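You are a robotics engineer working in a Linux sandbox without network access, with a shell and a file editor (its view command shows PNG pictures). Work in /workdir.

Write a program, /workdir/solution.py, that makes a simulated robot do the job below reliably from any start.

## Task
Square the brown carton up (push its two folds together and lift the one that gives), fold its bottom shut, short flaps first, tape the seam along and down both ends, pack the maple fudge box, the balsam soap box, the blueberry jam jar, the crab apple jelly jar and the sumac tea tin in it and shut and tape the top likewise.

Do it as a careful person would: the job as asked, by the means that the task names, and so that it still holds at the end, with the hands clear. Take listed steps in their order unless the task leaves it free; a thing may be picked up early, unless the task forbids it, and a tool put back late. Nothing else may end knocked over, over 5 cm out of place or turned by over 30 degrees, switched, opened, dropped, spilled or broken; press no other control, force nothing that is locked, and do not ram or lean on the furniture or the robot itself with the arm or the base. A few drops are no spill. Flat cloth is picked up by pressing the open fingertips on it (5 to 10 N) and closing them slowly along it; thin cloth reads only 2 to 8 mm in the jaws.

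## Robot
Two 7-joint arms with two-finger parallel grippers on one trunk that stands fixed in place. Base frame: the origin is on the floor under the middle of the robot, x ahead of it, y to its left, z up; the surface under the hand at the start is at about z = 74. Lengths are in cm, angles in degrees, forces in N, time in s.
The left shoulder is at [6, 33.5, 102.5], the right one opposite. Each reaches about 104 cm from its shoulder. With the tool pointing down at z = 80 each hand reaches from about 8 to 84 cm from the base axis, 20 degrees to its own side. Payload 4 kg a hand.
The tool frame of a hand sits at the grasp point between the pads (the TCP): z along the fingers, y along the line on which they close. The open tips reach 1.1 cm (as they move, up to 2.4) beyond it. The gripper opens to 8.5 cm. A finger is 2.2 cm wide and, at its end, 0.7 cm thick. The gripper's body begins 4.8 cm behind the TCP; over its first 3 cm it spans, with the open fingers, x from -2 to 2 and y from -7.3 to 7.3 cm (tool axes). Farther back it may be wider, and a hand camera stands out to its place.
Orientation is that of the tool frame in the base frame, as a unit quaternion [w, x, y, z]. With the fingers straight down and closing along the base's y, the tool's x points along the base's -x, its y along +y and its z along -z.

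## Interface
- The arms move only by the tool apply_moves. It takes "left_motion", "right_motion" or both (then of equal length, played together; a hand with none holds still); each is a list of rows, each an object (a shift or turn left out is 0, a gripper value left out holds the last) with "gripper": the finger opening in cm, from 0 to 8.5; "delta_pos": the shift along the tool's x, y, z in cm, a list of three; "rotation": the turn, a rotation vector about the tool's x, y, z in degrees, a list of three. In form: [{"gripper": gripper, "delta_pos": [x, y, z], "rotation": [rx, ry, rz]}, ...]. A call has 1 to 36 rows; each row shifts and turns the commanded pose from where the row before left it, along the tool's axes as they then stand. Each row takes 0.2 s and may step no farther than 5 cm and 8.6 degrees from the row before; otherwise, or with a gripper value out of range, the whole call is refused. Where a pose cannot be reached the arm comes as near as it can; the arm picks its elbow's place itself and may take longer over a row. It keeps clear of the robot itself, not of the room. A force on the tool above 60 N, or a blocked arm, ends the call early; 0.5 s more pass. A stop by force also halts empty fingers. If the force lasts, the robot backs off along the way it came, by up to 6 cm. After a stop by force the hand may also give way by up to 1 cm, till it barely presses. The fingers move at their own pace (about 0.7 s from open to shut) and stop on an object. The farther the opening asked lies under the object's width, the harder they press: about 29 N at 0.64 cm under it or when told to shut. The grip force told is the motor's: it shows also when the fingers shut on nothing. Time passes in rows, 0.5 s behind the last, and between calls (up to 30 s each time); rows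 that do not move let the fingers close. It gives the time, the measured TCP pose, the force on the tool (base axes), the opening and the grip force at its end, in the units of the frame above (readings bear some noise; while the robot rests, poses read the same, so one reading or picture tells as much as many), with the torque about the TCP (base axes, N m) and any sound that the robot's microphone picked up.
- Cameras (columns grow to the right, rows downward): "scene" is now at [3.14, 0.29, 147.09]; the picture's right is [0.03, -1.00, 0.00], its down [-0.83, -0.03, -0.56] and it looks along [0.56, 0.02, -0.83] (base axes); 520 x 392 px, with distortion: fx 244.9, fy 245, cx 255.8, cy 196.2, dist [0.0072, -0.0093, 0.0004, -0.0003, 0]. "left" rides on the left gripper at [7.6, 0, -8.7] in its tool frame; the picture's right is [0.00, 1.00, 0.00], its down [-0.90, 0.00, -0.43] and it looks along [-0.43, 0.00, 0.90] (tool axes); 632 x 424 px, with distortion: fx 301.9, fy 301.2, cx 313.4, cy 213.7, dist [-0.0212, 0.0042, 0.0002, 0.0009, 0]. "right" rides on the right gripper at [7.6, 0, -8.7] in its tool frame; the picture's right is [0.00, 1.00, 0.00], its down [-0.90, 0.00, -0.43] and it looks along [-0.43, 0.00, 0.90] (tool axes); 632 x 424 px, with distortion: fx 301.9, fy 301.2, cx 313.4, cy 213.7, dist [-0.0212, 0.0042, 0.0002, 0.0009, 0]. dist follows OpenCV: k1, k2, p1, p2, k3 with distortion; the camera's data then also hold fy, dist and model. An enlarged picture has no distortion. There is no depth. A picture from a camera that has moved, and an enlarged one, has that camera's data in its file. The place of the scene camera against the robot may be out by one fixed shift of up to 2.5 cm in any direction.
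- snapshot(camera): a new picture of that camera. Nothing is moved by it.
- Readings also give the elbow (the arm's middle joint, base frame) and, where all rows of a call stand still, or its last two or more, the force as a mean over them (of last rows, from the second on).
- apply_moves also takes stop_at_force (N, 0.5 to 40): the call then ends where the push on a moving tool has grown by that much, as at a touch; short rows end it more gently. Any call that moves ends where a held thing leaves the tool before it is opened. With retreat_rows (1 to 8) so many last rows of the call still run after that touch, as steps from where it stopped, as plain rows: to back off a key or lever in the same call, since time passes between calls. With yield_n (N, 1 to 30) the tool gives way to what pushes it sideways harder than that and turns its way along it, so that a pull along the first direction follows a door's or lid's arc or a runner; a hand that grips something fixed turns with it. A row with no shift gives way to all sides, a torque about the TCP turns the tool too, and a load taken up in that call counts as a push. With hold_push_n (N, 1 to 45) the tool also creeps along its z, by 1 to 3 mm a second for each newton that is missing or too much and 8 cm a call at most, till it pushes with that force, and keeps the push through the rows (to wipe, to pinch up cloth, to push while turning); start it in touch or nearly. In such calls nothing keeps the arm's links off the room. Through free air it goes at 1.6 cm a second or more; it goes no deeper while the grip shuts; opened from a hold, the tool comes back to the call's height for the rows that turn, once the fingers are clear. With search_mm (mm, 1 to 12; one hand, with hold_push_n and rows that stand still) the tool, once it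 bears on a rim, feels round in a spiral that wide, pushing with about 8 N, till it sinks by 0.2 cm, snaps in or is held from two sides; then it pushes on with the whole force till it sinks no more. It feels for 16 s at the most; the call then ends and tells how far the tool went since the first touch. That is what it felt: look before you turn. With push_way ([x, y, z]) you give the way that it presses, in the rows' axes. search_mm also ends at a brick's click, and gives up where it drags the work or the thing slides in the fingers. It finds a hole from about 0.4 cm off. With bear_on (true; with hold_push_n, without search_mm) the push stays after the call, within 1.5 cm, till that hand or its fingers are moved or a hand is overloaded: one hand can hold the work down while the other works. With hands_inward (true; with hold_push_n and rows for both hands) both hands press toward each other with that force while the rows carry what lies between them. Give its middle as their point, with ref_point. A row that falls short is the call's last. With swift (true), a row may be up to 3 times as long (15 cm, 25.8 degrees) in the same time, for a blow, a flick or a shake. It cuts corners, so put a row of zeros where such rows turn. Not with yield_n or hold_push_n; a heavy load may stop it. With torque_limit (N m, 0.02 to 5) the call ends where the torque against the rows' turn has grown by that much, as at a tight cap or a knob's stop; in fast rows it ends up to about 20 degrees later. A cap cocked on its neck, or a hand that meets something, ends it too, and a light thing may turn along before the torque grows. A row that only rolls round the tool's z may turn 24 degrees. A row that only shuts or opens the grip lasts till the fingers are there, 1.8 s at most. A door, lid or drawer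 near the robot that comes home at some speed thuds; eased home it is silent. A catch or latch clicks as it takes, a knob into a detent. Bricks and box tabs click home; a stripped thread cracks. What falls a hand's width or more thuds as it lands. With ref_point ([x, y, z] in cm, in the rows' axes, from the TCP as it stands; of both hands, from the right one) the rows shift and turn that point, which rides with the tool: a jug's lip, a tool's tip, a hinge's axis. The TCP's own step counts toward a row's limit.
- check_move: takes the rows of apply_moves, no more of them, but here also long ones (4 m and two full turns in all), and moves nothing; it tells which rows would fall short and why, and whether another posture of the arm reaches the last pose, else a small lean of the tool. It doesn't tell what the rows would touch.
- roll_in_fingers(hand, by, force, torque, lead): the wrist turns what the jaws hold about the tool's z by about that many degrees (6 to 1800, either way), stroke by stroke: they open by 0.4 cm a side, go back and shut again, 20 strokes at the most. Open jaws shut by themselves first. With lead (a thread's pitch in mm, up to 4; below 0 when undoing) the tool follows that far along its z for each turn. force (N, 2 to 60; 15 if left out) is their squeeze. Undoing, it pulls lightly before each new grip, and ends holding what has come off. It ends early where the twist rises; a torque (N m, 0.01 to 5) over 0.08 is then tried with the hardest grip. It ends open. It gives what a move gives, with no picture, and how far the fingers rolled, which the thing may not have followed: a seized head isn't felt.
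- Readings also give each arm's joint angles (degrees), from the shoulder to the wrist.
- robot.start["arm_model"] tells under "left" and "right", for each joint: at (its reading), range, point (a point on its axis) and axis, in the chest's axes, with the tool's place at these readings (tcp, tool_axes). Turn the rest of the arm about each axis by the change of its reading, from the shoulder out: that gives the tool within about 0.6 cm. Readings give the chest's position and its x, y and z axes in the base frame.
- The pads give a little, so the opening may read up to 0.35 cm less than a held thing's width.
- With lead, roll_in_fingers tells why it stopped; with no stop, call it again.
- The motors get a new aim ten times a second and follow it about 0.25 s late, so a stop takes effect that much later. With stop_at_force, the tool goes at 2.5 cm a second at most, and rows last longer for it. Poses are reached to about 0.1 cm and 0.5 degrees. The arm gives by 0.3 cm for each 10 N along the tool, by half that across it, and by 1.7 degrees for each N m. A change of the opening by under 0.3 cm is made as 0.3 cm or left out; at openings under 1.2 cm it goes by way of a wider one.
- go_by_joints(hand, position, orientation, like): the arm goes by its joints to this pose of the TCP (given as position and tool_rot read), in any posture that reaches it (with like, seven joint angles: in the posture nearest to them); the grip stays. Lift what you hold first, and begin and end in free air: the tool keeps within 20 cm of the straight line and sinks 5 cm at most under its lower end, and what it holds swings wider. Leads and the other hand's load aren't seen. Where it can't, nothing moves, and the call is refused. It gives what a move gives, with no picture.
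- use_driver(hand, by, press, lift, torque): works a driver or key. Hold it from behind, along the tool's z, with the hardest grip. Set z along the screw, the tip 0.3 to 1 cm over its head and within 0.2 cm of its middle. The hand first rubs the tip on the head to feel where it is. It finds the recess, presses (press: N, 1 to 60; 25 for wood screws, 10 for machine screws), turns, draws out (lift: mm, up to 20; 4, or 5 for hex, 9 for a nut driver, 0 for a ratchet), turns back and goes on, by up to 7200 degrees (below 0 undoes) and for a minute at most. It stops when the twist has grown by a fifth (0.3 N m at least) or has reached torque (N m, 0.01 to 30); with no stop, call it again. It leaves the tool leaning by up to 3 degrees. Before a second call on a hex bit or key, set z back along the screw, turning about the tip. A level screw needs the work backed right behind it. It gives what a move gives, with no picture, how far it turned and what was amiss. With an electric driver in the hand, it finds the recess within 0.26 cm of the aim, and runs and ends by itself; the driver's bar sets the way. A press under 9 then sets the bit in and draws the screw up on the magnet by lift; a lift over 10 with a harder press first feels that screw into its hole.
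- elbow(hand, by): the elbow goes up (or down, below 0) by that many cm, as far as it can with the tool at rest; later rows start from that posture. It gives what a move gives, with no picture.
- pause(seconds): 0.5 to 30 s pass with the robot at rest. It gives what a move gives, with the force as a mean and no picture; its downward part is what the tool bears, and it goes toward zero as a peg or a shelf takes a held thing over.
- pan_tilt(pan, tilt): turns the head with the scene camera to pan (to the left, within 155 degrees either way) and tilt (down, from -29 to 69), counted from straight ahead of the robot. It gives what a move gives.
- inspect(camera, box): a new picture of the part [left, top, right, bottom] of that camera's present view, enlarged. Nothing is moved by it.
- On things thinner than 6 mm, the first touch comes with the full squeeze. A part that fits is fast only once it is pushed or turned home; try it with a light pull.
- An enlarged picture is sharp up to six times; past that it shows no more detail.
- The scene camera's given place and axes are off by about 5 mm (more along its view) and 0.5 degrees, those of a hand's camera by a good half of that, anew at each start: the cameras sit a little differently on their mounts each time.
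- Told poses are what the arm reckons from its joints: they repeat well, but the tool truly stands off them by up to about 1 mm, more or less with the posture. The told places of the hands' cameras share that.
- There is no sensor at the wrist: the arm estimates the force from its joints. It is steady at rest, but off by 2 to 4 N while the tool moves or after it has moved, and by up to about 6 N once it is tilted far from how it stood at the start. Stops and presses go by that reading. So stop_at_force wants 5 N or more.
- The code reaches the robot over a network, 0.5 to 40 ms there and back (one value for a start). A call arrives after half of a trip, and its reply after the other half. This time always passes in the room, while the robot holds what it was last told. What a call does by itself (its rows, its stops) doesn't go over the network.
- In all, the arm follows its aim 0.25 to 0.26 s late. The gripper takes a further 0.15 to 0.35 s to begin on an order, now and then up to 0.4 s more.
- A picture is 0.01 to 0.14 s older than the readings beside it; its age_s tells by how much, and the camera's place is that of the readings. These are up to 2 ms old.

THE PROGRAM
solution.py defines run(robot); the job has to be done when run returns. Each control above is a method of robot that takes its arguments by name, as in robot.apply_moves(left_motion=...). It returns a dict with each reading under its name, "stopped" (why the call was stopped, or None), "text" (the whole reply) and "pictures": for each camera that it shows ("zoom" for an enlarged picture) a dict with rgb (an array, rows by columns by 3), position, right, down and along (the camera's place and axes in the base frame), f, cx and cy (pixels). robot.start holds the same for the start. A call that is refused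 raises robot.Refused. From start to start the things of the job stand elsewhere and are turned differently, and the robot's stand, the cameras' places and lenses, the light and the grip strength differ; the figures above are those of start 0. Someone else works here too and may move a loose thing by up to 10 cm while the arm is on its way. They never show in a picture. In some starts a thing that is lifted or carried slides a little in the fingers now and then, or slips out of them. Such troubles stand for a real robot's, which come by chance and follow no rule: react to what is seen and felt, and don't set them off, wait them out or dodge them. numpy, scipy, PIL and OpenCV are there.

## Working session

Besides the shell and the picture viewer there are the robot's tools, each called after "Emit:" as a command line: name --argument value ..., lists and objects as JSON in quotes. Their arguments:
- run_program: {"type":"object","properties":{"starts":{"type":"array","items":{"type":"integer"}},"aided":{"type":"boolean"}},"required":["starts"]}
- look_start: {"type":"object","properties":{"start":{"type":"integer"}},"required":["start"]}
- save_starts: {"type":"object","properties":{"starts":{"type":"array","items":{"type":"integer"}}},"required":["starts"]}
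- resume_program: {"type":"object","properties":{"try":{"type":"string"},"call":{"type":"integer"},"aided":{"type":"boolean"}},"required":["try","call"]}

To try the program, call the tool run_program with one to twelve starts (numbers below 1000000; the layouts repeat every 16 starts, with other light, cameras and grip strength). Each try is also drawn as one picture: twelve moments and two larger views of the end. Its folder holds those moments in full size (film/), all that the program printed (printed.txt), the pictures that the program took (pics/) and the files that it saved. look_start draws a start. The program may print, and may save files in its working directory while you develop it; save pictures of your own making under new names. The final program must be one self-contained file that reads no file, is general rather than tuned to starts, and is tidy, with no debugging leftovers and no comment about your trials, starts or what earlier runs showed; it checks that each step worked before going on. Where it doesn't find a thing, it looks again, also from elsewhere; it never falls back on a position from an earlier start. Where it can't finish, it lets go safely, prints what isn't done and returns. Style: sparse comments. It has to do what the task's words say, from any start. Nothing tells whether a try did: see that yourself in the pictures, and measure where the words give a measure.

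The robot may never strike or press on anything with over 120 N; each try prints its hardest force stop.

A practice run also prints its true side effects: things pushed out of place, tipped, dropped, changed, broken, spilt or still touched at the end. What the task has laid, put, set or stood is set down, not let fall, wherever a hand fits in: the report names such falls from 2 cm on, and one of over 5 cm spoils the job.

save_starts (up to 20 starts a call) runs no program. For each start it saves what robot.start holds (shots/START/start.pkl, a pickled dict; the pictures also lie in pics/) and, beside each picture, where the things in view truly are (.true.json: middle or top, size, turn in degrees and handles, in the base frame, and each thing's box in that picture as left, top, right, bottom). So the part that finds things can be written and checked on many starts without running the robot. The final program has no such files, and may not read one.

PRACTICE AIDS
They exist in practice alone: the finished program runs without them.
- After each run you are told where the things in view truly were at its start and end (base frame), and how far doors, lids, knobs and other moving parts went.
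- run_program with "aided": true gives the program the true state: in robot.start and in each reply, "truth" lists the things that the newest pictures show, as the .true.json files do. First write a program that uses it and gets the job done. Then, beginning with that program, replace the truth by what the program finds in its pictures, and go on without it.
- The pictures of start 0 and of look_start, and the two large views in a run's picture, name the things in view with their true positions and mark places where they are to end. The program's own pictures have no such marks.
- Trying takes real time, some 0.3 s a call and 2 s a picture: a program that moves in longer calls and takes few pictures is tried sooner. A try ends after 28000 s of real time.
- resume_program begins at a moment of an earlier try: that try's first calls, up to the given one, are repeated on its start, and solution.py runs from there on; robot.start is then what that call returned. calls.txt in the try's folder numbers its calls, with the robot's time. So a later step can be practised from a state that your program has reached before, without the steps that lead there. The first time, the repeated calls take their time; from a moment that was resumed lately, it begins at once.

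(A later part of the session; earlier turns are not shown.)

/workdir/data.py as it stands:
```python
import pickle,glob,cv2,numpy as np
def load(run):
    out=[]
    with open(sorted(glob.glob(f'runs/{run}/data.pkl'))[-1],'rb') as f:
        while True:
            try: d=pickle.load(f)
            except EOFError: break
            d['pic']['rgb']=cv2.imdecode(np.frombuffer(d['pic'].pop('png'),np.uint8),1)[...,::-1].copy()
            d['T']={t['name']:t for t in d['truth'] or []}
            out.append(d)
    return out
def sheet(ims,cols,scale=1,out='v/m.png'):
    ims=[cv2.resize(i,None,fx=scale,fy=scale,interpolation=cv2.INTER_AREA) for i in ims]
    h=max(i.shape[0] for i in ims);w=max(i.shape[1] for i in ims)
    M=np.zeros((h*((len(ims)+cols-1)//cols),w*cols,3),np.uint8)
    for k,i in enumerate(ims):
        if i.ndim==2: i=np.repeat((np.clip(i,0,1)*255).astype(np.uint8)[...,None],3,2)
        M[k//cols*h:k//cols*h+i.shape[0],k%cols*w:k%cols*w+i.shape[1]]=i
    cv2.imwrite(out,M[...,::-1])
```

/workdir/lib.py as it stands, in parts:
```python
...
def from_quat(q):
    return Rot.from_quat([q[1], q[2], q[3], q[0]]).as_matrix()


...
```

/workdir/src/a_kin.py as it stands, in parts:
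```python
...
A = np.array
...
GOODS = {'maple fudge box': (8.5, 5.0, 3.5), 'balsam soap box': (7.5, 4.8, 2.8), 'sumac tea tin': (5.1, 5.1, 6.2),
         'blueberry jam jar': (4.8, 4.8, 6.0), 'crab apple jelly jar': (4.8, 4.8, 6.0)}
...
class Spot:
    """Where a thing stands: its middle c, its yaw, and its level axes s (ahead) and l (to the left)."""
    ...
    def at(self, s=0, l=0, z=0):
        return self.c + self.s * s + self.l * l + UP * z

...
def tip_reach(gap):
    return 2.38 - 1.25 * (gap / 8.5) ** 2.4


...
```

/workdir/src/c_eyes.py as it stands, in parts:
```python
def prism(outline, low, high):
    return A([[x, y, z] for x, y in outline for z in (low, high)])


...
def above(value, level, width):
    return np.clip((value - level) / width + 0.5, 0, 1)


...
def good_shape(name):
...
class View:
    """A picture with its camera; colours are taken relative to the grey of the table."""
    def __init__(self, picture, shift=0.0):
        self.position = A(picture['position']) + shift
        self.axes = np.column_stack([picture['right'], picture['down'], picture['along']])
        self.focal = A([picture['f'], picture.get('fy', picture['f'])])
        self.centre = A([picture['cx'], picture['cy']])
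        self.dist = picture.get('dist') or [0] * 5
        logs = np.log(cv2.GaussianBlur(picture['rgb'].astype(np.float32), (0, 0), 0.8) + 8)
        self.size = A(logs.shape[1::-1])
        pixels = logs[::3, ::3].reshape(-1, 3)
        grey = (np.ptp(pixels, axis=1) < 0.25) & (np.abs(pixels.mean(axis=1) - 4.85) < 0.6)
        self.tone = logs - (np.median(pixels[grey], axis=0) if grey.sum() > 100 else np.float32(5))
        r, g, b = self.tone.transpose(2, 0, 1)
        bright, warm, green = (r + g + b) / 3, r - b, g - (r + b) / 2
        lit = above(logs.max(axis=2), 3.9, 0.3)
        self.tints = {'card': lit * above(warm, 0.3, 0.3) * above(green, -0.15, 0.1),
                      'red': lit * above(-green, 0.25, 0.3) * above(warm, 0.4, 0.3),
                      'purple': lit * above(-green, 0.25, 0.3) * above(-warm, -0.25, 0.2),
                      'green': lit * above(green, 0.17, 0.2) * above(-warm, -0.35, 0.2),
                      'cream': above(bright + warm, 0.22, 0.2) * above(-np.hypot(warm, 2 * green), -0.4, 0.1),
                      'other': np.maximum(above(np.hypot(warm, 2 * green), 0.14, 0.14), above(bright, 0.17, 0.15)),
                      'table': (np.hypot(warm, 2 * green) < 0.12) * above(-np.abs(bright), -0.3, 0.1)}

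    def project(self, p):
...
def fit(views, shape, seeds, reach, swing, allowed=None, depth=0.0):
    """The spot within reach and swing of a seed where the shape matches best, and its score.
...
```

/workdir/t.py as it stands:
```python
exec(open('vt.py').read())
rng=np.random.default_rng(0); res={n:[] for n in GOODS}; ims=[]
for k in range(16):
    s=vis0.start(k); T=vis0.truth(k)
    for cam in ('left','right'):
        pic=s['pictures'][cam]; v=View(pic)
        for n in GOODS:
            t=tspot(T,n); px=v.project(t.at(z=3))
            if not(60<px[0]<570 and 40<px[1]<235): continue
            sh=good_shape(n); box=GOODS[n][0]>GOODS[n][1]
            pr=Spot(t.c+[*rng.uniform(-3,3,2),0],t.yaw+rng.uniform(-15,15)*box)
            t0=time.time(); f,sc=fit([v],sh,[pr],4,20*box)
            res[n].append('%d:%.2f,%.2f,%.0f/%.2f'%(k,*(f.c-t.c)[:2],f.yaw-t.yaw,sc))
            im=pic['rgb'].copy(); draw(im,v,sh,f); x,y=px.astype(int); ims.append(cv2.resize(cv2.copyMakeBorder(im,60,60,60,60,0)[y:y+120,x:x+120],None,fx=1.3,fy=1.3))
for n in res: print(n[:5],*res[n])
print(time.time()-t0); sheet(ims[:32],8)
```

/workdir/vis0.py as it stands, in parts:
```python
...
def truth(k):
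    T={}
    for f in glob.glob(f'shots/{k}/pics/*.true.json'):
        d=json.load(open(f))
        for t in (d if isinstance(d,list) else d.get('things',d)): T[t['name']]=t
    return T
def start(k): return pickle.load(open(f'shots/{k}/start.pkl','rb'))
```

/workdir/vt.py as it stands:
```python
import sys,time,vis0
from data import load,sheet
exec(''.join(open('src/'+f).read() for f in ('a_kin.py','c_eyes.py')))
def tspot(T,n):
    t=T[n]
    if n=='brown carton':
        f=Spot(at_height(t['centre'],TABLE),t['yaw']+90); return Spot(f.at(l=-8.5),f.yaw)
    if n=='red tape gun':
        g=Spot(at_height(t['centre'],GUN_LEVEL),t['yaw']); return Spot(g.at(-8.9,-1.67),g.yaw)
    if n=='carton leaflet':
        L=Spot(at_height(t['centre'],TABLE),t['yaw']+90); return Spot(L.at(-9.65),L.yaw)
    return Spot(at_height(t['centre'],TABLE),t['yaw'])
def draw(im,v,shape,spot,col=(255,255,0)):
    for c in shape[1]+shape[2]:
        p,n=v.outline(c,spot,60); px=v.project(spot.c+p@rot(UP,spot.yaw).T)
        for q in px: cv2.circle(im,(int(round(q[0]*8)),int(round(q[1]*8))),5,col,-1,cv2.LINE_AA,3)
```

```bash
cd /workdir && sed -n 331,640p src/d_job.py; cat mock.py mall.sh vis0.py; cat src/collect.py; nproc; free -g
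```

```text
        carry += [stage(work, yaw, a, tilt(a), 1.5) for a in np.linspace(0, roll, abs(roll) // 10 + 1)[1:]]
        carry += [stage(work, yaw + (end_yaw - yaw) * t, roll, tilt(roll), 1.5) for t in (0.33, 0.67, 1)]
        leave = [stage(work, end_yaw, roll, tilt(roll), lift, apart)
                 for lift, apart in ((-0.05, -0.55), (0, 2), (4, 6))]
        return {'yaw': end_yaw, **{h: [pose[h] for pose in come + carry + leave] for h in HANDS}}

    def tumble(self, options):
        hands, plan = self.hands, self.best(options)

        def part(a, b):
            return {h: plan[h][a:b] for h in HANDS}

        for hand in HANDS:
            hands.travel(hand, plan[hand], gap=6)
        hands.go(**part(1, 2), step=2.5)
        free = {h: hands.force(h) for h in HANDS}
        hands.go(**part(2, 3), step=0.6, rest=1)
        across = unit(plan['left'][2][0] - plan['right'][2][0])
        self.expect(all(SIDE[h] * (hands.force(h) - free[h]) @ across > 4 for h in HANDS), 'the hands missed the carton')
        hands.go(**part(3, -3), step=2, turn=5, laden=True)
        hands.go(**part(-3, -2), step=0.5, rest=1, laden=True)
        hands.go(**part(-2, -1), step=0.6, grip={h: 6 for h in HANDS})
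        hands.go(**part(-1, None))
        return plan['yaw']

    def stand_up(self):
        size = HALF_LONG, TALL / 2 + FLAP, HALF_WIDE, HALF_WIDE
        yaw = self.tumble([self.tumble_plan(self.tube, size, 1.5, 90, yaw, yaw) for yaw in (0, -10)])
        self.box = Spot(at_height(self.work.c, ON_FLAPS), yaw + 90)
        self.block(self.box, HALF_LONG, HALF_WIDE, ON_FLAPS + FLAP)

    def turn_over(self):
        self.box = self.eyes.carton(self.box, 'shut')
        size = HALF_WIDE, HALF_LONG, TALL / 2 + FLAP + 0.1, TALL / 2 + CARD / 2
        options = [{**self.tumble_plan(self.box, size, -2, roll, min(5, self.work.yaw), yaw), 'cost': cost}
                   for roll in (180, -180) for yaw, cost in ((self.work.yaw, 0), (5, 2))]
        self.box = Spot(at_height(self.work.c, ON_BOTTOM), self.tumble(options))
        self.block(self.box, HALF_LONG, HALF_WIDE, ON_BOTTOM + FLAP)
        self.hands.park(*HANDS)
        self.box = self.eyes.carton(self.box, 'open')
        if not self.box.near(self.work, 1.2, 2.5):
            self.take_by_flap(lambda box: [])
            self.let_flap_go()
            self.hands.park('right')

    # Folding the flaps

    def take_by_flap(self, after):
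        """The right hand pinches a long flap and draws the carton to its working place."""
        hands, box = self.hands, self.box
        goal = Spot(at_height(self.work.c, box.c[2]), self.work.yaw)
        if box.near(goal, 1.2, 2.5):
            goal = box
        options = []
        for side in (1, -1):
            spots = [box.toward(goal, t) for t in np.linspace(0, 1, 9)]
            drag = [(spot.at(0, -8.67, 4.9), leaning(side * spot.s, 0)) for spot in spots]
            options.append({'right': [shifted(drag[0], UP * 7.5)] + drag + [shifted(drag[-1], UP * 7)] + after(goal)})
        path = self.best(options)['right']
        hands.travel('right', path, gap=6)
        self.expect(hands.move(right=path[1], step=1.5, stop_at_force=8), 'the right hand came down on the flap')
        hands.grip(right=0)
        self.expect(0.15 < hands.gap('right') < 0.8, 'the right hand missed the flap')
        hands.go(right=path[2:10], step=2, turn=5, laden=True)
        self.box = goal
        self.block(goal, HALF_LONG, HALF_WIDE, goal.c[2] + FLAP)

    def let_flap_go(self):
        self.hands.grip(right=2.5)
        self.hands.go(right=shifted(self.hands.aim['right'], UP * 7), step=2.5)

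    def shut(self, state):
        """Short flaps first. Ends with the left hand holding both long flaps down at the near end."""
        hands = self.hands

        def on_edge(box, angle, lift=0.0):
            """Pressing on the flap's edge folds it without pushing the light carton away."""
            along, n = flap_axes(-box.l, angle)
            R, reach = leaning(-box.l, 25), FLAP - np.interp(angle, [15, 45], [0.35, 0.1])
            if angle <= 55:
                return box.at(3, -8.67, lift) + along * reach - R[:, 2] * tip_reach(6), R
            return touching(box.at(3, -8.67, lift) + along * 6.8 + n * CARD / 2, n, R, 6)

        def right_flap(box):
            return [on_edge(box, 0, 2.5)] + [on_edge(box, a) for a in (0, 25, 50, 70, 90)]

        hands.park(*HANDS)
        self.box = self.eyes.carton(self.box, state)
        self.take_by_flap(right_flap)
        box = self.box = self.eyes.carton(self.box, state, held=True)

        def short_flap(end):
            R, poses = leaning(-box.s, 10 + 10 * end), []
            for angle in np.linspace(-15, 131 if self.packed else 137, 11):
                along, n = flap_axes(end * box.s, angle)
                poses.append(touching(box.at(end * LONG / 2, 2.2, -0.4) + along * 6.8 + n * CARD, n, R, 0))
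            high = box.c[2] + FLAP + 4
            return [(at_height(poses[0][0], high), R)] + poses + [(at_height(poses[-1][0], high), R)]

        def on_tips(lift):
            return touching(box.at(0, 4.5, lift - 0.3), UP, leaning(box.l, 0), 8.5)

        def astride(angle, lift=0.0):
            along, n = flap_axes(box.l, angle)
            p = box.at(-8.5, 8.67 - 3.5, lift) + along * np.interp(angle, [30, 90], [6.8, 5.17]) + n * CARD / 2
            return touching(p, UP, leaning(-box.s, 30), 7)

        far, near = short_flap(1), short_flap(-1)
        passing = (box.at(0, 4.5, FLAP + 4), leaning(-box.s, 10))
        left_flap = [astride(-12, 4.5)] + [astride(a) for a in range(-12, 91, 6)]
        hands.travel('left', far + near + [on_tips(12), on_tips(0), on_tips(12)] + left_flap
                     + self.aside(box, astride(90)), gap=0)
        hands.go(left=far[1:-1], step=2, rest=2)
        hands.go(left=[far[-1], passing, near[0]])
        hands.go(left=near[1:-1], step=2, rest=2)
        hands.go(left=[near[-1], on_tips(12)])
        hands.go(left=on_tips(5), grip={'left': 8.5}, rest=3)
        hands.go(left=on_tips(0), step=1.2)

        self.let_flap_go()
        hands.go(right=on_edge(box, 0, 2.5), grip={'right': 6})
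        hands.go(right=[on_edge(box, a) for a in range(0, 51, 5)], step=0.7)
        hands.go(left=[on_tips(12), left_flap[0]], grip={'left': 7})
        hands.go(right=[on_edge(box, a) for a in range(60, 91, 10)], step=1)
        level = hands.bear('right', 18) - on_edge(box, 90)[0][2]
        self.expect(abs(level) < 0.8, 'the right long flap is not down')
        hands.go(left=left_flap[1:], step=1.2)
        level = hands.bear('left', 20) - astride(90)[0][2]
        self.expect(abs(level) < 0.8, 'the left long flap is not down')
        hands.lift_off('right')
        hands.go(right=shifted(hands.aim['right'], UP * 5 - box.l * 8))
        self.block(box, HALF_LONG, HALF_WIDE, box.c[2] + 0.3)

    def aside(self, box, pose):
        """From astride the seam to the left long flap, out of the tape gun's way."""
        press = touching(box.at(0, 6.8, CARD / 2), UP, leaning(box.l, 40), 5)
        return [shifted(pose, UP * 4), shifted(pose, UP * 5 + box.l * 12 - box.s * 2),
                shifted(press, UP * 4 + box.l * 5), shifted(press, UP * 0.4)]

    # Taping

    def gun_pose(self, origin, axes):
        return origin + axes @ GUN_GRASP, axes @ leaning(X, 0)

    def roller_at(self, p, n, way, pitch, cant=0):
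        """The roller touches p on a face with the normal n and rolls along way; pitch 0 is nose straight in."""
        axes = np.column_stack([-n, -way, np.cross(n, way)]) @ rot(X, cant) @ rot(UP, -pitch)
        return self.gun_pose(p + n * 1.2 - axes @ GUN_ROLLER, axes)

    def on_far(self, box, depth, below, pitch, cant):
        return self.roller_at(box.at(HALF_LONG - depth, 0, CARD / 2 - below), box.s, UP, pitch, cant)

    def behind(self, box, cant):
        """The room between the right wrist and the leaflet while the tape is set on the far wall."""
        p, R = self.on_far(box, -1.2, TAIL, -88, cant)
        return self.hands.from_blocks(p - R[:, 2] * 31) - 5

    def cant(self, box):
        """Steering the roller a little lifts the wrist away from the leaflet."""
        return next((cant for cant in range(0, 10, 2) if self.behind(box, cant) > 1.5), 10)

    def raising(self, gun, turn, end):
        """The grip cannot bear the gun lying flat, so it is tipped up with its nose on the table."""
        ring = A([[cosd(a), sind(a), 0] for a in range(0, 360, 15)])
        hull = np.vstack([GUN_ROLLER + 1.2 * ring - 2.5 * UP, GUN_HUB + 5.35 * ring - 2.5 * UP,
                          [[5, -2.4, -2.8], [5, 3.2, -2.8], [21.5, -3.6, -2.8], [22.5, -2, -2.8]]])
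        start, poses = gun.at(GUN_GRASP[0]), []
        for t in np.linspace(0, 1, 9):
            axes = rot(UP, gun.yaw + turn * t) @ rot([1, 0.5, 0], 62 * t)
            origin = start + (end - start) * t - axes @ GUN_GRASP
            poses.append(self.gun_pose(at_height(origin, TABLE - (hull @ axes.T)[:, 2].min()), axes))
        return poses

    def gun_ways(self, gun, box):
        """Ways to take the gun up to the far end of the seam, to lay the tape and to come back."""
        top = box.at(z=CARD / 2)
        far, near, s = top + box.s * HALF_LONG, top - box.s * HALF_LONG, box.s
        ready = self.on_far(box, -1.4, -2, -88, self.cant(box))
        seam = [self.on_far(box, 1, TAIL, -88, self.cant(box)), self.roller_at(far, UP, -s, -35),
                self.roller_at(near, UP, -s, -52), self.roller_at(near - s * 1.6 - UP * TAIL, -s, -UP, 42),
                self.roller_at(near - s * 4 + UP * 5, -s, -UP, 50)]
        for turn in (-30, -50, -70):
            for back in (0, 10):
                grasp = gun.at(GUN_GRASP[0])
                end = A([min(grasp[0], 48) - back * 0.5, np.clip(grasp[1], -60, -50), 0])
                tip = self.raising(gun, turn - gun.yaw + 5, end)
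                hang = shifted(tip[-1], UP * 5)
                beside = self.roller_at(top - box.l * 17 - s * 2 + UP * 2, UP, -s, 0)
                beside = beside[0], rot(UP, -25) @ beside[1]
                there, home = [hang, beside, ready], [beside, hang]
                yield {'right': [shifted(tip[0], UP * 20)] + tip + there + seam + home + tip[::-1],
                       'tip': tip, 'there': there, 'home': home}

    def take_gun(self):
        hands = self.hands
        for _ in range(4):
            before = self.gun
            hands.travel('right', self.best(list(self.gun_ways(before, self.box)))['right'], gap=6.5)
            self.gun = self.eyes.gun(before)
            if self.gun.near(before, 3, 10):
                break
        plan = min(self.gun_ways(self.gun, self.box),
                   key=lambda way: hands.arm['right'].follow(way['right'], hands.joints('right')[None])[0])
        hands.go(right=shifted(plan['tip'][0], UP * 6))
        hands.go(right=plan['tip'][0], step=1.5, rest=1)
        hands.grip(right=0)
        self.expect(1.7 < hands.gap('right') < 2.6, 'the right hand missed the tape gun')
        hands.go(right=plan['tip'][1:], step=2, laden=True)
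        hands.go(right=plan['there'], step=3, laden=True)
        self.eyes.gun_in_hand()
        return plan

    def feel_wall(self, pose_at, sign):
        """Brings the roller to a wall in small steps; tells how far in from its expected place the wall was felt."""
        hands, across = self.hands, self.box.l
        free = hands.torque('right') @ across
        for depth in np.arange(-1.0, 1.9, 0.3):
            hands.go(right=pose_at(depth), laden=True)
            grown = sign * (hands.torque('right') @ across - free)
            if grown > 0.35:
                return depth - min(grown - 0.35, 0.3)
        raise Trouble('the roller does not find the wall')

    def tape(self):
        hands, box = self.hands, self.box
        plan = self.take_gun()
        s, top = box.s, box.at(z=CARD / 2)
        far, near = top + s * HALF_LONG, top - s * HALF_LONG

        def roll(poses, step=0.8, **how):
            hands.go(right=poses, step=step, turn=4, laden=True, **how)

        def on_far(depth):
            return self.on_far(box, depth, TAIL, -88, self.cant(box))

        def on_top(along, pitch, depth=0.55):
            return self.roller_at(top + s * along - UP * depth, UP, -s, pitch)

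        def on_near(depth, below=1.5, pitch=42):
            return self.roller_at(near + s * depth - UP * below, -s, -UP, pitch)

        roll(on_far(-1.3), step=2)
        wall = self.feel_wall(on_far, -1)
        hands.heard = ''
        roll([on_far(wall + 1), self.on_far(box, wall + 1, 0, -72, 0)], step=0.5)
        self.expect('rip' in hands.heard, 'the tape does not take')
        corner = far - s * (wall - 0.1)
        roll([self.roller_at(corner - n * np.interp(a, [0, 90], [1.1, 0.55]), n, way, -72 + a * 0.41)
              for a in range(15, 91, 15) for way, n in [flap_axes(s, a)]])
        roll(on_top(3, -35))
        aside = self.aside(box, hands.pose('left'))
        hands.lift_off('left', 4)
        hands.go(left=aside[1:], grip={'left': 5})
        hands.bear('left', 22)
        end = -HALF_LONG - wall + 0.1
        roll([on_top(-5, -45), on_top(end, -52), on_top(end - 1, -52, 0.4),
              on_near(-wall - 1.6, -0.6), on_near(-wall - 1.5)])
        wall = self.feel_wall(lambda depth: on_near(depth - wall), 1) - wall
        hands.heard = ''
        roll([on_near(wall + 0.4), on_near(wall + 0.4, TAIL)], step=0.5)
        self.expect('rip' in hands.heard, 'the tape does not take at the near end')
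        hands.heard = ''
        roll([on_near(wall - 2, TAIL, 50), on_near(wall - 3, -5, 50)], step=1.5)
        hands.go(right=plan['home'][0], step=3, laden=True)
        self.expect('snap' in hands.heard, 'the tape is not cut')
        hands.lift_off('left', 4)
        hands.go(left=shifted(hands.aim['left'], box.l * 8 + UP * 4))
        hands.go(right=plan['home'][1:], step=3, laden=True)
        hands.go(right=plan['tip'][::-1], step=2, laden=True)
        hands.grip(right=5)
        hands.go(right=shifted(plan['tip'][0], UP * 14), step=2.5)
        hands.park(*HANDS)

    def steps(self):
        return [('finding the things', self.survey), ('making room', self.make_room),
                ('squaring the carton up', self.square), ('folding the first short flap', self.lock),
                ('standing the carton up', self.stand_up), ('shutting the bottom', lambda: self.shut('locked')),
                ('taping the bottom', self.tape), ('turning the carton over', self.turn_over),
                ('packing', self.pack), ('shutting the top', lambda: self.shut('open')),
                ('taping the top', self.tape)]


def run(robot):
    job = Job(robot)
    steps = job.steps()
    for i, (name, step) in enumerate(steps):
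        try:
            step()
        except (Trouble, robot.Refused) as trouble:
            print('Stopped while %s: %s.' % (name, trouble))
            print('Not done: %s.' % ', '.join(name for name, _ in steps[i:]))
            return
    print('The carton is packed and taped.')
import sys,time,copy,vis0
src=''.join(open('src/'+f).read() for f in ('a_kin.py','b_hands.py','d_job.py'))
exec(compile(src,'all.py','exec')); open('all.py','w').write(src)
EDGE=[32,18,34,17,22,32,30,22,19,19,33,23,21,18,19,28]
FOOT={0:(85,-20,0),2:(85,-10,0),5:(78,-15,0),6:(73,-15,0),10:(83,-25,0),15:(77,-10,0)}
import json,os
LAY=json.load(open('layouts.json')) if os.path.exists('layouts.json') else {}
class Refused(Exception): pass
class Mock:
    Refused=Refused
    def __init__(s,k):
        s.k=k; s.start=vis0.start(k); s.arm={h:Arm(s.start,h) for h in HANDS}
        s.q={h:np.radians([s.start[h+'_joint angles']]) for h in HANDS}
        s.cmd={h:tuple(x[0] for x in s.arm[h].forward(s.q[h])[:2]) for h in HANDS}
        s.gap={h:8.5 for h in HANDS}; s.calls=0; s.rows=0; s.swings=0; s.log={}; s.stage=''; s.job=None
    def reply(s,**kw):
        r={'stopped':None,'heard':'rip snap',**kw}
        for h in HANDS:
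            x,y,z,w=Rot.from_matrix(s.cmd[h][1]).as_quat()
            r.update({h+'_position':s.cmd[h][0].tolist(),h+'_tool_rot':[w,x,y,z],h+'_force':[0,0,0],h+'_torque':[0,0,0],h+'_finger_gap':s.gap[h]+0.2,h+'_grip_force':20,h+'_joint angles':np.degrees(s.q[h][0]).tolist()})
        s.calls+=1
        return r
    def note(s,key,v):
        d=s.log.setdefault(s.stage,{}); d[key]=min(d.get(key,99),v)
    def watch(s):
        H=s.job.hands; B={h:H.balls(h,s.q[h])[0] for h in HANDS}
        s.note('arms',(norm(B['left'][:,None]-B['right'])-BALL_RADII-BALL_RADII[:,None]).min())
        for h in HANDS:
            b=B[h]
            s.note('post',min((np.hypot(norm(b[:-2,:2]-f),np.maximum(b[:-2,2]-t,0))-r-BALL_RADII[:-2]).min() for f,t,r in POSTS))
            s.note('low',(b[5:,2]-BALL_RADII[5:]).min()-74)
            s.note('-strain',-s.arm[h].strain(s.q[h])[0])
            if 'leaflet' in H.blocks:
                c,ax,hf=H.blocks['leaflet']; s.note('leaf',(norm(np.maximum(np.abs((b-c)@ax)-hf,0))-BALL_RADII).min())
    def apply_moves(s,left_motion=None,right_motion=None,**kw):
        M={h:m for h,m in (('left',left_motion),('right',right_motion)) if m}
        n=len(next(iter(M.values()))); assert n<=36
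        for i in range(n):
            for h,m in M.items():
                r=m[i]; p,R=s.cmd[h]
                assert norm(A(r['delta_pos']))<=5 and norm(A(r['rotation']))<=8.6
                s.cmd[h]=p+R@r['delta_pos'],R@Rot.from_rotvec(np.radians(r['rotation'])).as_matrix()
                s.gap[h]=r.get('gripper',s.gap[h])
                s.q[h],ok=s.arm[h].solve(s.cmd[h],s.q[h],12)
                if not ok[0]:
                    print('   SHORT',s.stage,h,s.cmd[h][0].round(1),s.cmd[h][1][:,2].round(2),np.degrees(s.q[h][0]).round())
                    return s.reply(**{h+' hand out of reach':1})
            s.rows+=1
            if i%2==0 or i==n-1: s.watch()
        return s.reply()
    def go_by_joints(s,hand,position,orientation,like):
        w,x,y,z=orientation; s.cmd[hand]=A(position),Rot.from_quat([x,y,z,w]).as_matrix()
        s.q[hand],ok=s.arm[hand].solve(s.cmd[hand],np.radians([like]),20); assert ok[0]
        s.swings+=1
        return s.reply()
class Eyes:
    def __init__(s,robot,hands): s.k=robot.k; s.T=vis0.truth(s.k); s.T.update(LAY.get(str(s.k),{}))
    def survey(s):
        T=s.T; c=T['brown carton']; y0=c['yaw']+90
        front=Spot(at_height(c['centre'],TABLE),y0); flat=Spot(front.at(l=-8.5),y0)
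        if 'red tape gun' in T: g=Spot(at_height(T['red tape gun']['centre'],GUN_LEVEL),T['red tape gun']['yaw'])
        else: g=Spot(at_height(front.c+[3,-42,0],GUN_LEVEL),y0+5)
        gun=Spot(g.at(-8.9,-1.67),g.yaw)
        if 'carton leaflet' in T: L=Spot(at_height(T['carton leaflet']['centre'],TABLE),T['carton leaflet']['yaw']+90); L=Spot(L.at(-9.65),L.yaw)
        else: L=Spot([*FOOT[s.k][:2],TABLE],0)
        return EDGE[s.k],L,flat,gun,{n:Spot(at_height(T[n]['centre'],TABLE),T[n]['yaw']) for n in GOODS}
    def on_table(s,p): return np.minimum(p[:,0]-EDGE[s.k],max(38,max(s.T[n]['centre'][1] for n in GOODS)+8)-p[:,1])
    def goods(s,g): return g
    def good(s,n,p): return p
    def flat(s,p): return p
    def gun(s,p): return p
    def carton(s,p,state,held=False): return p
    def gun_in_hand(s): pass
class MJ(Job):
    def expect(s,ok,t):
        if 'reach' in t or 'free place' in t: Job.expect(s,ok,t)
    def feel_wall(s,pose_at,sign): s.hands.go(right=pose_at(0)); return 0
    def set_aside(s,n):
        a=s.goods[n].c; Job.set_aside(s,n); s.moved.append('%s%s>%s'%(n[:4],a[:2].round().astype(int).tolist(),s.goods[n].c[:2].round().astype(int).tolist()))
def why(H,hand,poses):
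    for n in range(1,len(poses)+1):
        if not len(H.rate(hand,poses[:n])[0]):
            return '%s pose %d/%d %s z%s x%s alone:%d'%(hand,n,len(poses),poses[n-1][0].round(1),poses[n-1][1][:,2].round(2),poses[n-1][1][:,0].round(2),len(H.rate(hand,poses[n-1:n])[0]))
    return hand+' reachable; cost %.1f'%H.cost(hand,poses)
def best(s,options):
    try: return Job.best(s,options)
    except Trouble:
        for o in options[:6]: print('      ',*[why(s.hands,h,o[h]) for h in HANDS if h in o])
        raise
MJ.best=best
_travel=Hands.travel
def travel(s,hand,poses,gap=None):
    try: return _travel(s,hand,poses,gap)
    except Trouble:
        print('      ',why(s,hand,poses),'clear',s.clearance(hand,s.rate(hand,poses)[0][:4]).round(1) if len(s.rate(hand,poses)[0]) else '',s.clearance(hand,s.joints(hand)[None])); raise
Hands.travel=travel
if __name__=='__main__':
  for k in map(int,sys.argv[1:]):
    r=Mock(k); j=r.job=MJ(r); j.moved=[]; t0=time.time(); res='ok'
    for name,step in j.steps():
        r.stage=name
        try: step()
        except Trouble as t: res='FAIL %s: %s'%(name,t); break
    print(k,res,'work',j.work.c[:2].round(1),round(j.work.yaw),'calls',r.calls,'rows',r.rows,'swings',r.swings,'T~%d'%(r.rows*0.2+r.swings*4.5+(r.calls-r.swings)*0.6),'cpu %.0f'%(time.time()-t0),*j.moved)
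    lim={'arms':-2.5,'post':3,'low':6,'-strain':-2,'leaf':2}
    for st,d in r.log.items():
        bad={a:round(float(v),1) for a,v in d.items() if v<lim[a]}
        if bad: print('    ',st,bad)
(python3 mock.py 0 1 2 3 4 5 6 7 > /tmp/a.txt & python3 mock.py 8 9 10 11 12 13 14 15 > /tmp/b.txt; wait; cat /tmp/a.txt /tmp/b.txt)
import json,glob,pickle,numpy as np,cv2
A=np.array
def project(pic,P):
    d=A(P,float)-pic['position']; z=np.maximum(d@pic['along'],1e-3)
    x,y=d@pic['right']/z,d@pic['down']/z
    if 'dist' in pic:
        k1,k2,p1,p2,k3=pic['dist']; r=np.minimum(x*x+y*y,3); k=1+r*(k1+r*(k2+r*k3))
        x,y=x*k+2*p1*x*y+p2*(r+2*x*x),y*k+p1*(r+2*y*y)+2*p2*x*y
    return np.stack([pic['cx']+pic['f']*x,pic['cy']+pic.get('fy',pic['f'])*y],-1).astype(np.float32)
def truth(k):
    T={}
    for f in glob.glob(f'shots/{k}/pics/*.true.json'):
        d=json.load(open(f))
        for t in (d if isinstance(d,list) else d.get('things',d)): T[t['name']]=t
    return T
def start(k): return pickle.load(open(f'shots/{k}/start.pkl','rb'))


class Job:
    def __init__(self, robot):
        self.robot, self.hands, self.eyes = robot, Hands(robot), self
    def zoom(self, pic, P):
        d = A(P, float) - pic['position']
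        u = pic['cx'] + pic['f'] * (d @ pic['right']) / (d @ pic['along']); v = pic['cy'] + pic['f'] * (d @ pic['down']) / (d @ pic['along'])
        return self.robot.inspect(camera='scene', box=[int(max(0, u.min())), int(max(0, v.min())), int(min(520, u.max())), int(min(392, v.max()))])
    def all(self):
        self.hands.park(*HANDS)
        self.robot.pan_tilt(pan=-5, tilt=57)
        r = self.robot.snapshot(camera='scene'); keep('wide', r); pic = r['pictures']['scene']
        keep('goodszone', self.zoom(pic, [[x, y, z] for x in (18, 78) for y in (-14, 42) for z in (74, 80)]))
        keep('cartonzone', self.zoom(pic, [[x, y, 74] for x in (20, 90) for y in (-55, 12)]))
        for h in HANDS: keep('park', self.robot.snapshot(camera=h))
    def steps(self):
        return [('all', self.all)]
2
               total        used        free      shared  buff/cache   available
Mem:               3           0           3           0           0           3
Swap:              0           0           0
```

```bash
cd /workdir && sed -i "s/self.dist = picture.get('dist') or \[0\] \* 5/self.dist = picture.get('dist', np.zeros(5))/" src/c_eyes.py && export OMP_NUM_THREADS=1 && rm -f v/m.png && python3 t.py
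```

```text
maple 0:-0.74,-0.25,-0/0.85 1:-0.30,-0.11,1/1.00 2:-0.02,-0.16,0/0.80 3:-0.31,-0.10,-0/0.93 4:-0.21,-0.21,-0/1.02 5:-0.02,-0.23,-1/0.72 6:-0.31,0.29,0/0.92 7:-0.34,0.14,-0/0.85 7:0.20,0.05,-1/0.73 8:-0.28,0.33,-1/0.75 9:0.19,-0.18,0/0.93 10:-0.01,-0.28,-0/0.97 11:-0.44,-0.20,-0/0.98 12:0.05,0.12,1/0.86 13:-0.33,-0.06,-1/0.94 14:-0.52,-0.24,-1/0.75 15:-0.02,0.06,0/0.89
balsa 2:0.52,1.10,0/0.74 4:-0.20,-0.32,-0/0.72 6:-0.15,0.29,0/0.65 6:0.33,0.48,-0/0.71 7:-0.29,0.16,-0/0.71 8:-0.04,-0.25,-1/0.65 9:0.23,-0.17,1/0.66 10:0.06,-0.41,-1/0.66 12:-0.12,0.01,-0/0.66 13:-0.00,0.05,-1/0.63 14:-0.36,-0.48,-0/0.66 15:0.05,0.04,-0/0.55
sumac 0:0.54,-0.58,0/0.81 1:-0.13,-0.06,0/0.75 3:-0.08,0.06,0/0.78 4:-0.24,-0.25,0/0.79 5:-0.05,-0.06,0/0.77 5:0.13,0.28,0/0.77 6:-0.34,0.35,0/0.84 6:0.22,0.49,0/0.77 8:-0.16,0.13,0/0.75 8:-0.14,-0.32,0/0.81 9:-0.08,0.04,0/0.78 9:0.12,0.05,0/0.78 10:-0.11,-0.28,0/0.63 10:-0.13,0.26,0/0.76 13:-0.12,0.05,0/0.74 14:-0.51,-0.32,0/0.82
blueb 0:-0.63,-0.37,0/0.75 0:0.45,-0.72,0/0.71 2:-0.02,-0.14,0/0.66 5:0.03,-0.04,0/0.49 5:-0.02,0.24,0/0.69 6:-0.28,0.30,0/0.79 6:0.05,0.49,0/0.80 7:-0.34,0.17,0/0.86 8:-0.26,0.28,0/0.60 10:-0.25,0.25,0/0.73 11:-0.34,-0.16,0/0.83 15:0.02,0.15,0/0.78 15:-0.02,-0.25,0/0.84
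crab  2:0.06,-0.21,0/0.53 3:-0.50,0.19,0/0.79 3:-0.19,-0.67,0/0.77 6:-0.11,0.15,0/0.64 11:-0.46,-0.20,0/0.67 12:-0.19,0.21,0/0.69 12:0.07,0.09,0/0.86 13:-0.11,-0.07,0/0.75
0.005353212356567383
```

View /workdir/v/m.png

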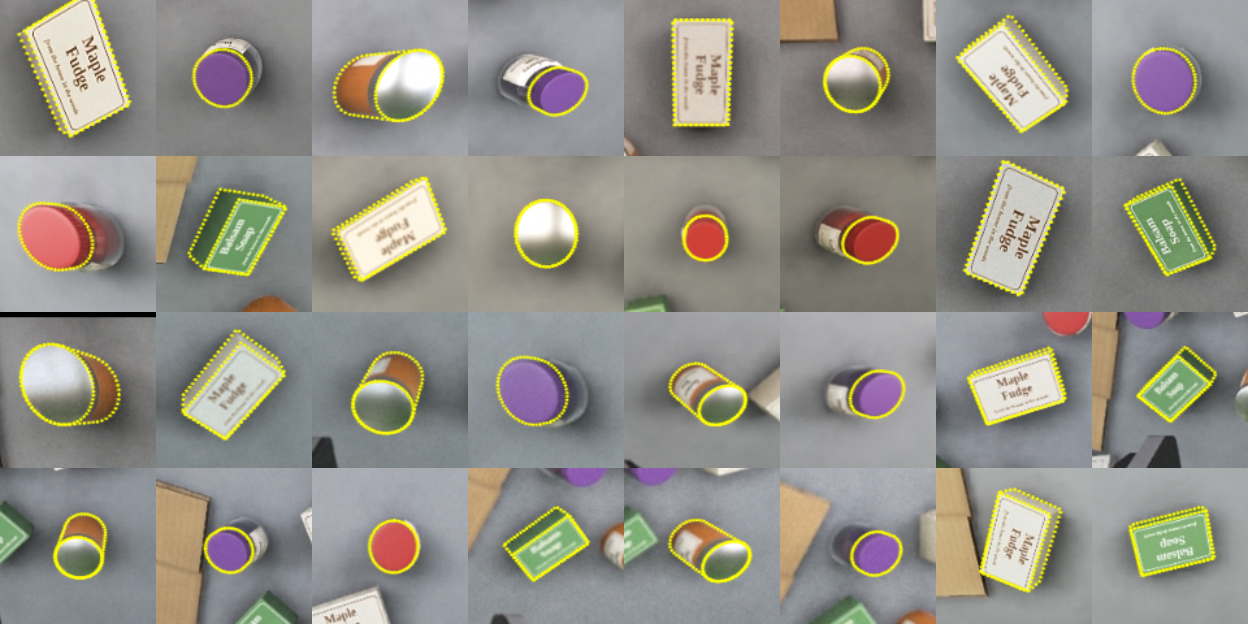

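```bash
cd /workdir && export OMP_NUM_THREADS=1 && cat > t.py <<'E'
exec(open('vt.py').read())
D=load('043*'); print([(i,d['kind'],d['cam']) for i,d in enumerate(D)])
ims=[d['pic']['rgb'] for d in D if d['cam']=='zoom']
sheet([ims[i] for i in (0,1,2,3,5,8,9,10) if i<len(ims)],4,0.8); print(len(ims))
E
python3 t.py
```

```text
[(0, 'survey', 'scene'), (1, 'survey', 'scene'), (2, 'survey', 'scene'), (3, 'good maple fudge box', 'left'), (4, 'good maple fudge box', 'scene'), (5, 'goods', 'scene'), (6, 'flat', 'left'), (7, 'flat', 'right'), (8, 'flat', 'scene'), (9, 'carton locked', 'zoom'), (10, 'cartonwide', 'scene'), (11, 'carton locked held', 'zoom'), (12, 'cartonwide', 'scene'), (13, 'gun', 'right'), (14, 'gun', 'scene'), (15, 'inhand', 'right'), (16, 'carton shut', 'zoom'), (17, 'cartonwide', 'scene'), (18, 'carton open', 'zoom'), (19, 'cartonwide', 'scene'), (20, 'carton open', 'zoom'), (21, 'cartonwide', 'scene'), (22, 'good maple fudge box', 'left'), (23, 'good maple fudge box', 'scene'), (24, 'carton open', 'zoom'), (25, 'cartonwide', 'scene'), (26, 'good balsam soap box', 'left'), (27, 'good balsam soap box', 'scene'), (28, 'carton open', 'zoom'), (29, 'cartonwide', 'scene'), (30, 'good sumac tea tin', 'left'), (31, 'good sumac tea tin', 'scene'), (32, 'carton open', 'zoom'), (33, 'cartonwide', 'scene'), (34, 'good blueberry jam jar', 'left'), (35, 'good blueberry jam jar', 'scene'), (36, 'carton open', 'zoom'), (37, 'cartonwide', 'scene'), (38, 'good crab apple jelly jar', 'left'), (39, 'good crab apple jelly jar', 'scene'), (40, 'carton open', 'zoom'), (41, 'cartonwide', 'scene'), (42, 'carton open held', 'zoom'), (43, 'cartonwide', 'scene'), (44, 'gun', 'right'), (45, 'gun', 'scene'), (46, 'inhand', 'right')]
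11
```

View /workdir/v/m.png

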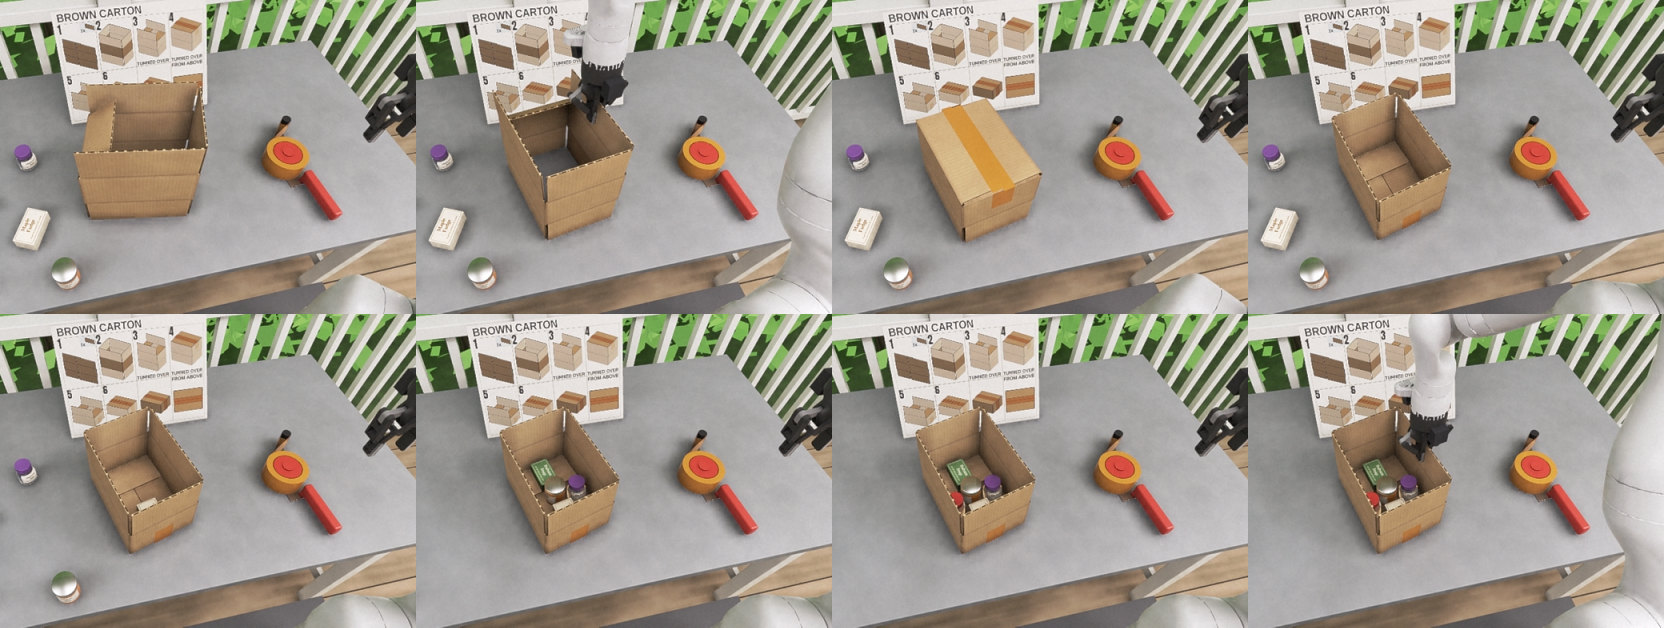

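```bash
cd /workdir && export OMP_NUM_THREADS=1 && cat > t.py <<'E'
exec(open('vt.py').read())
ims=[vis0.start(k)['pictures'][c]['rgb'] for k,c in ((0,'left'),(3,'right'))]
D=load('043*'); ims+=[D[i]['pic']['rgb'] for i in (6,7,13,15)]
sheet(ims,3,0.8)
print({k:v for k,v in vis0.start(0)['pictures']['left'].items() if k!='rgb'})
E
python3 t.py
```

```text
{'position': array([ 44.51,  15.05, 110.02]), 'right': array([3.3e-03, 1.0e+00, 2.0e-04]), 'down': array([ 0.903 , -0.0031,  0.4296]), 'along': array([ 0.4296, -0.0013, -0.903 ]), 'f': 301.9, 'cx': 313.4, 'cy': 213.7, 'fy': 301.2, 'dist': array([-0.0212,  0.0042,  0.0002,  0.0009,  0.    ]), 'model': 'radial', 'age_s': 0.117}
```

View /workdir/v/m.png

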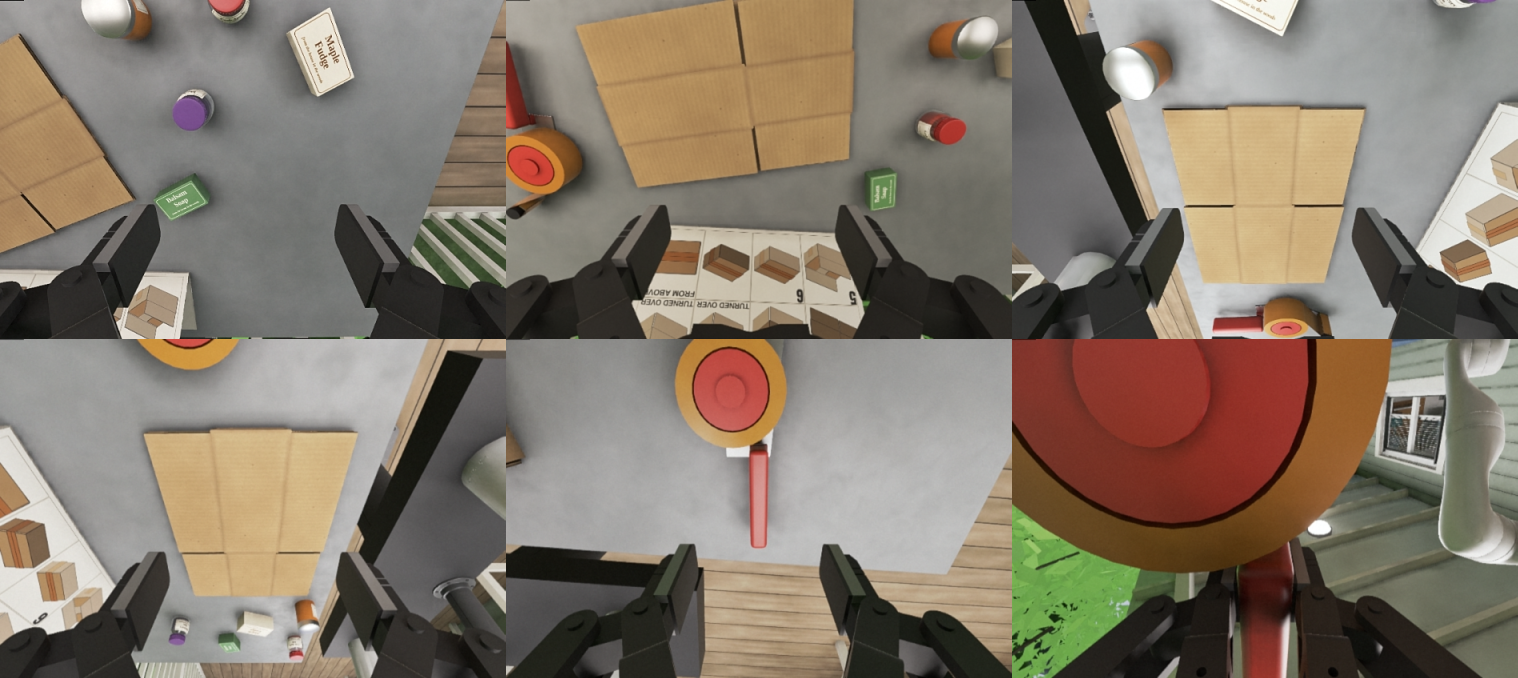

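```bash
cd /workdir && export OMP_NUM_THREADS=1 && python3 - <<'E'
s=open('src/c_eyes.py').read()
s=s.replace("""                      'table': (np""","""                      'dark': above(-bright, 0.45, 0.5),
                      'table': (np""")
open('src/c_eyes.py','w').write(s)
E
cat > t.py <<'E'
exec(open('vt.py').read())
def pose(now,h):
    w,x,y,z=now[h+'_tool_rot']; return A(now[h+'_position']),Rot.from_quat([x,y,z,w]).as_matrix()
def fshift(pic,now,h):
    p,R=pose(now,h); gap=now[h+'_finger_gap']
    v=View(pic); v.position,v.axes=(v.position-p)@R,R.T@v.axes
    tip=tip_reach(gap)
    sh='dark',[prism([(x,s*y) for x in (-1.1,1.1) for y in (4.26,4.96)],tip-3.75,tip) for s in (-1,1)],[]
    f,sc=fit([v],sh,[Spot([0,0,0],0)],0.8,0,depth=0.4)
    im=pic['rgb'].copy(); draw(im,v,sh,f)
    return f.c,sc,R,im[235:,90:540]
ims=[];E0=[];E1=[]
for k in range(16):
    s=vis0.start(k); T=vis0.truth(k)
    for cam in ('left','right'):
        pic=s['pictures'][cam]; c,sc,R,im=fshift(pic,s,cam); ims.append(im); e0=[];e1=[]
        v0,v1=View(pic),View(pic,-R@c)
        for n in GOODS:
            t=tspot(T,n); px=v0.project(t.at(z=3))
            if not(60<px[0]<570 and 40<px[1]<235): continue
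            box=GOODS[n][0]>GOODS[n][1]
            e0.append((fit([v0],good_shape(n),[t],2,5*box)[0].c-t.c)[:2]); e1.append((fit([v1],good_shape(n),[t],2,5*box)[0].c-t.c)[:2])
        if e0: print(k,cam[0],c.round(2),round(sc,2),np.mean(e0,0).round(2),np.mean(e1,0).round(2),len(e0)); E0+=e0;E1+=e1
print(np.mean(E0,0),np.std(E0,0),np.mean(E1,0),np.std(E1,0))
sheet(ims[:6],3)
E
rm -f v/m.png; python3 t.py
```

```text
0 l [ 0.17 -0.47 -0.05] 0.51 [-0.69 -0.3 ] [-0.52  0.16] 2
0 r [-0.37 -0.4   0.29] 0.55 [ 0.48 -0.65] [ 0.15 -0.02] 2
1 l [-0.32 -0.14 -0.06] 0.5 [-0.21 -0.1 ] [-0.53  0.06] 2
2 l [-0.38 -0.13  0.2 ] 0.44 [ 0.01 -0.18] [-0.33 -0.12] 3
2 r [ 0.07  0.38 -0.54] 0.57 [0.51 1.08] [0.35 0.27] 1
3 l [0.21 0.09 0.37] 0.54 [-0.29  0.04] [-0.03 -0.02] 3
3 r [-0.71 -0.24  0.15] 0.41 [-0.21 -0.68] [-0.87 -0.32] 1
4 l [-0.47 -0.28 -0.17] 0.43 [-0.22 -0.26] [-0.71  0.06] 3
5 l [-0.05 -0.3   0.16] 0.56 [-0.01 -0.11] [0.01 0.16] 3
5 r [ 0.02  0.03 -0.2 ] 0.54 [0.05 0.26] [-0.    0.07] 2
6 l [-0.72  0.15  0.01] 0.44 [-0.23  0.27] [-0.95  0.13] 5
6 r [-0.52  0.45 -0.19] 0.46 [0.2  0.48] [-0.4 -0.1] 3
7 l [-0.21  0.44  0.22] 0.49 [-0.32  0.16] [-0.47 -0.33] 3
7 r [-0.67 -0.16  0.12] 0.49 [0.2  0.05] [-0.45  0.32] 1
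8 l [-0.25  0.3  -0.17] 0.46 [-0.23  0.26] [-0.51 -0.03] 3
8 r [-0.65 -0.27 -0.06] 0.43 [-0.1  -0.29] [-0.76 -0.05] 2
9 l [-0.83 -0.18  0.33] 0.42 [ 0.12 -0.1 ] [-0.63 -0.04] 3
9 r [ 0.05 -0.08 -0.23] 0.55 [0.12 0.05] [ 0.06 -0.08] 1
10 l [ 0.16 -0.27 -0.12] 0.53 [-0.01 -0.32] [ 0.12 -0.01] 3
10 r [-0.47 -0.04  0.15] 0.5 [-0.19  0.26] [-0.61  0.41] 2
11 l [-0.2   0.25 -0.04] 0.53 [-0.41 -0.19] [-0.62 -0.43] 3
12 l [-0.63 -0.04  0.1 ] 0.57 [-0.15  0.11] [-0.77  0.1 ] 2
12 r [-0.54  0.3   0.16] 0.46 [0.07 0.11] [-0.68 -1.01] 2
13 l [-0.46 -0.1   0.28] 0.49 [-0.14 -0.01] [-0.57  0.07] 4
14 l [ 0.06 -0.4   0.15] 0.5 [-0.46 -0.35] [-0.38 -0.01] 3
15 l [ 0.09 -0.01 -0.19] 0.49 [0.01 0.08] [0.03 0.13] 3
15 r [ 0.04 -0.16  0.03] 0.56 [-0.01 -0.25] [ 0.03 -0.07] 1
[-0.11305087 -0.01691315] [0.24816762 0.30073949] [-0.41111858 -0.02542695] [0.34655835 0.29342097]
```

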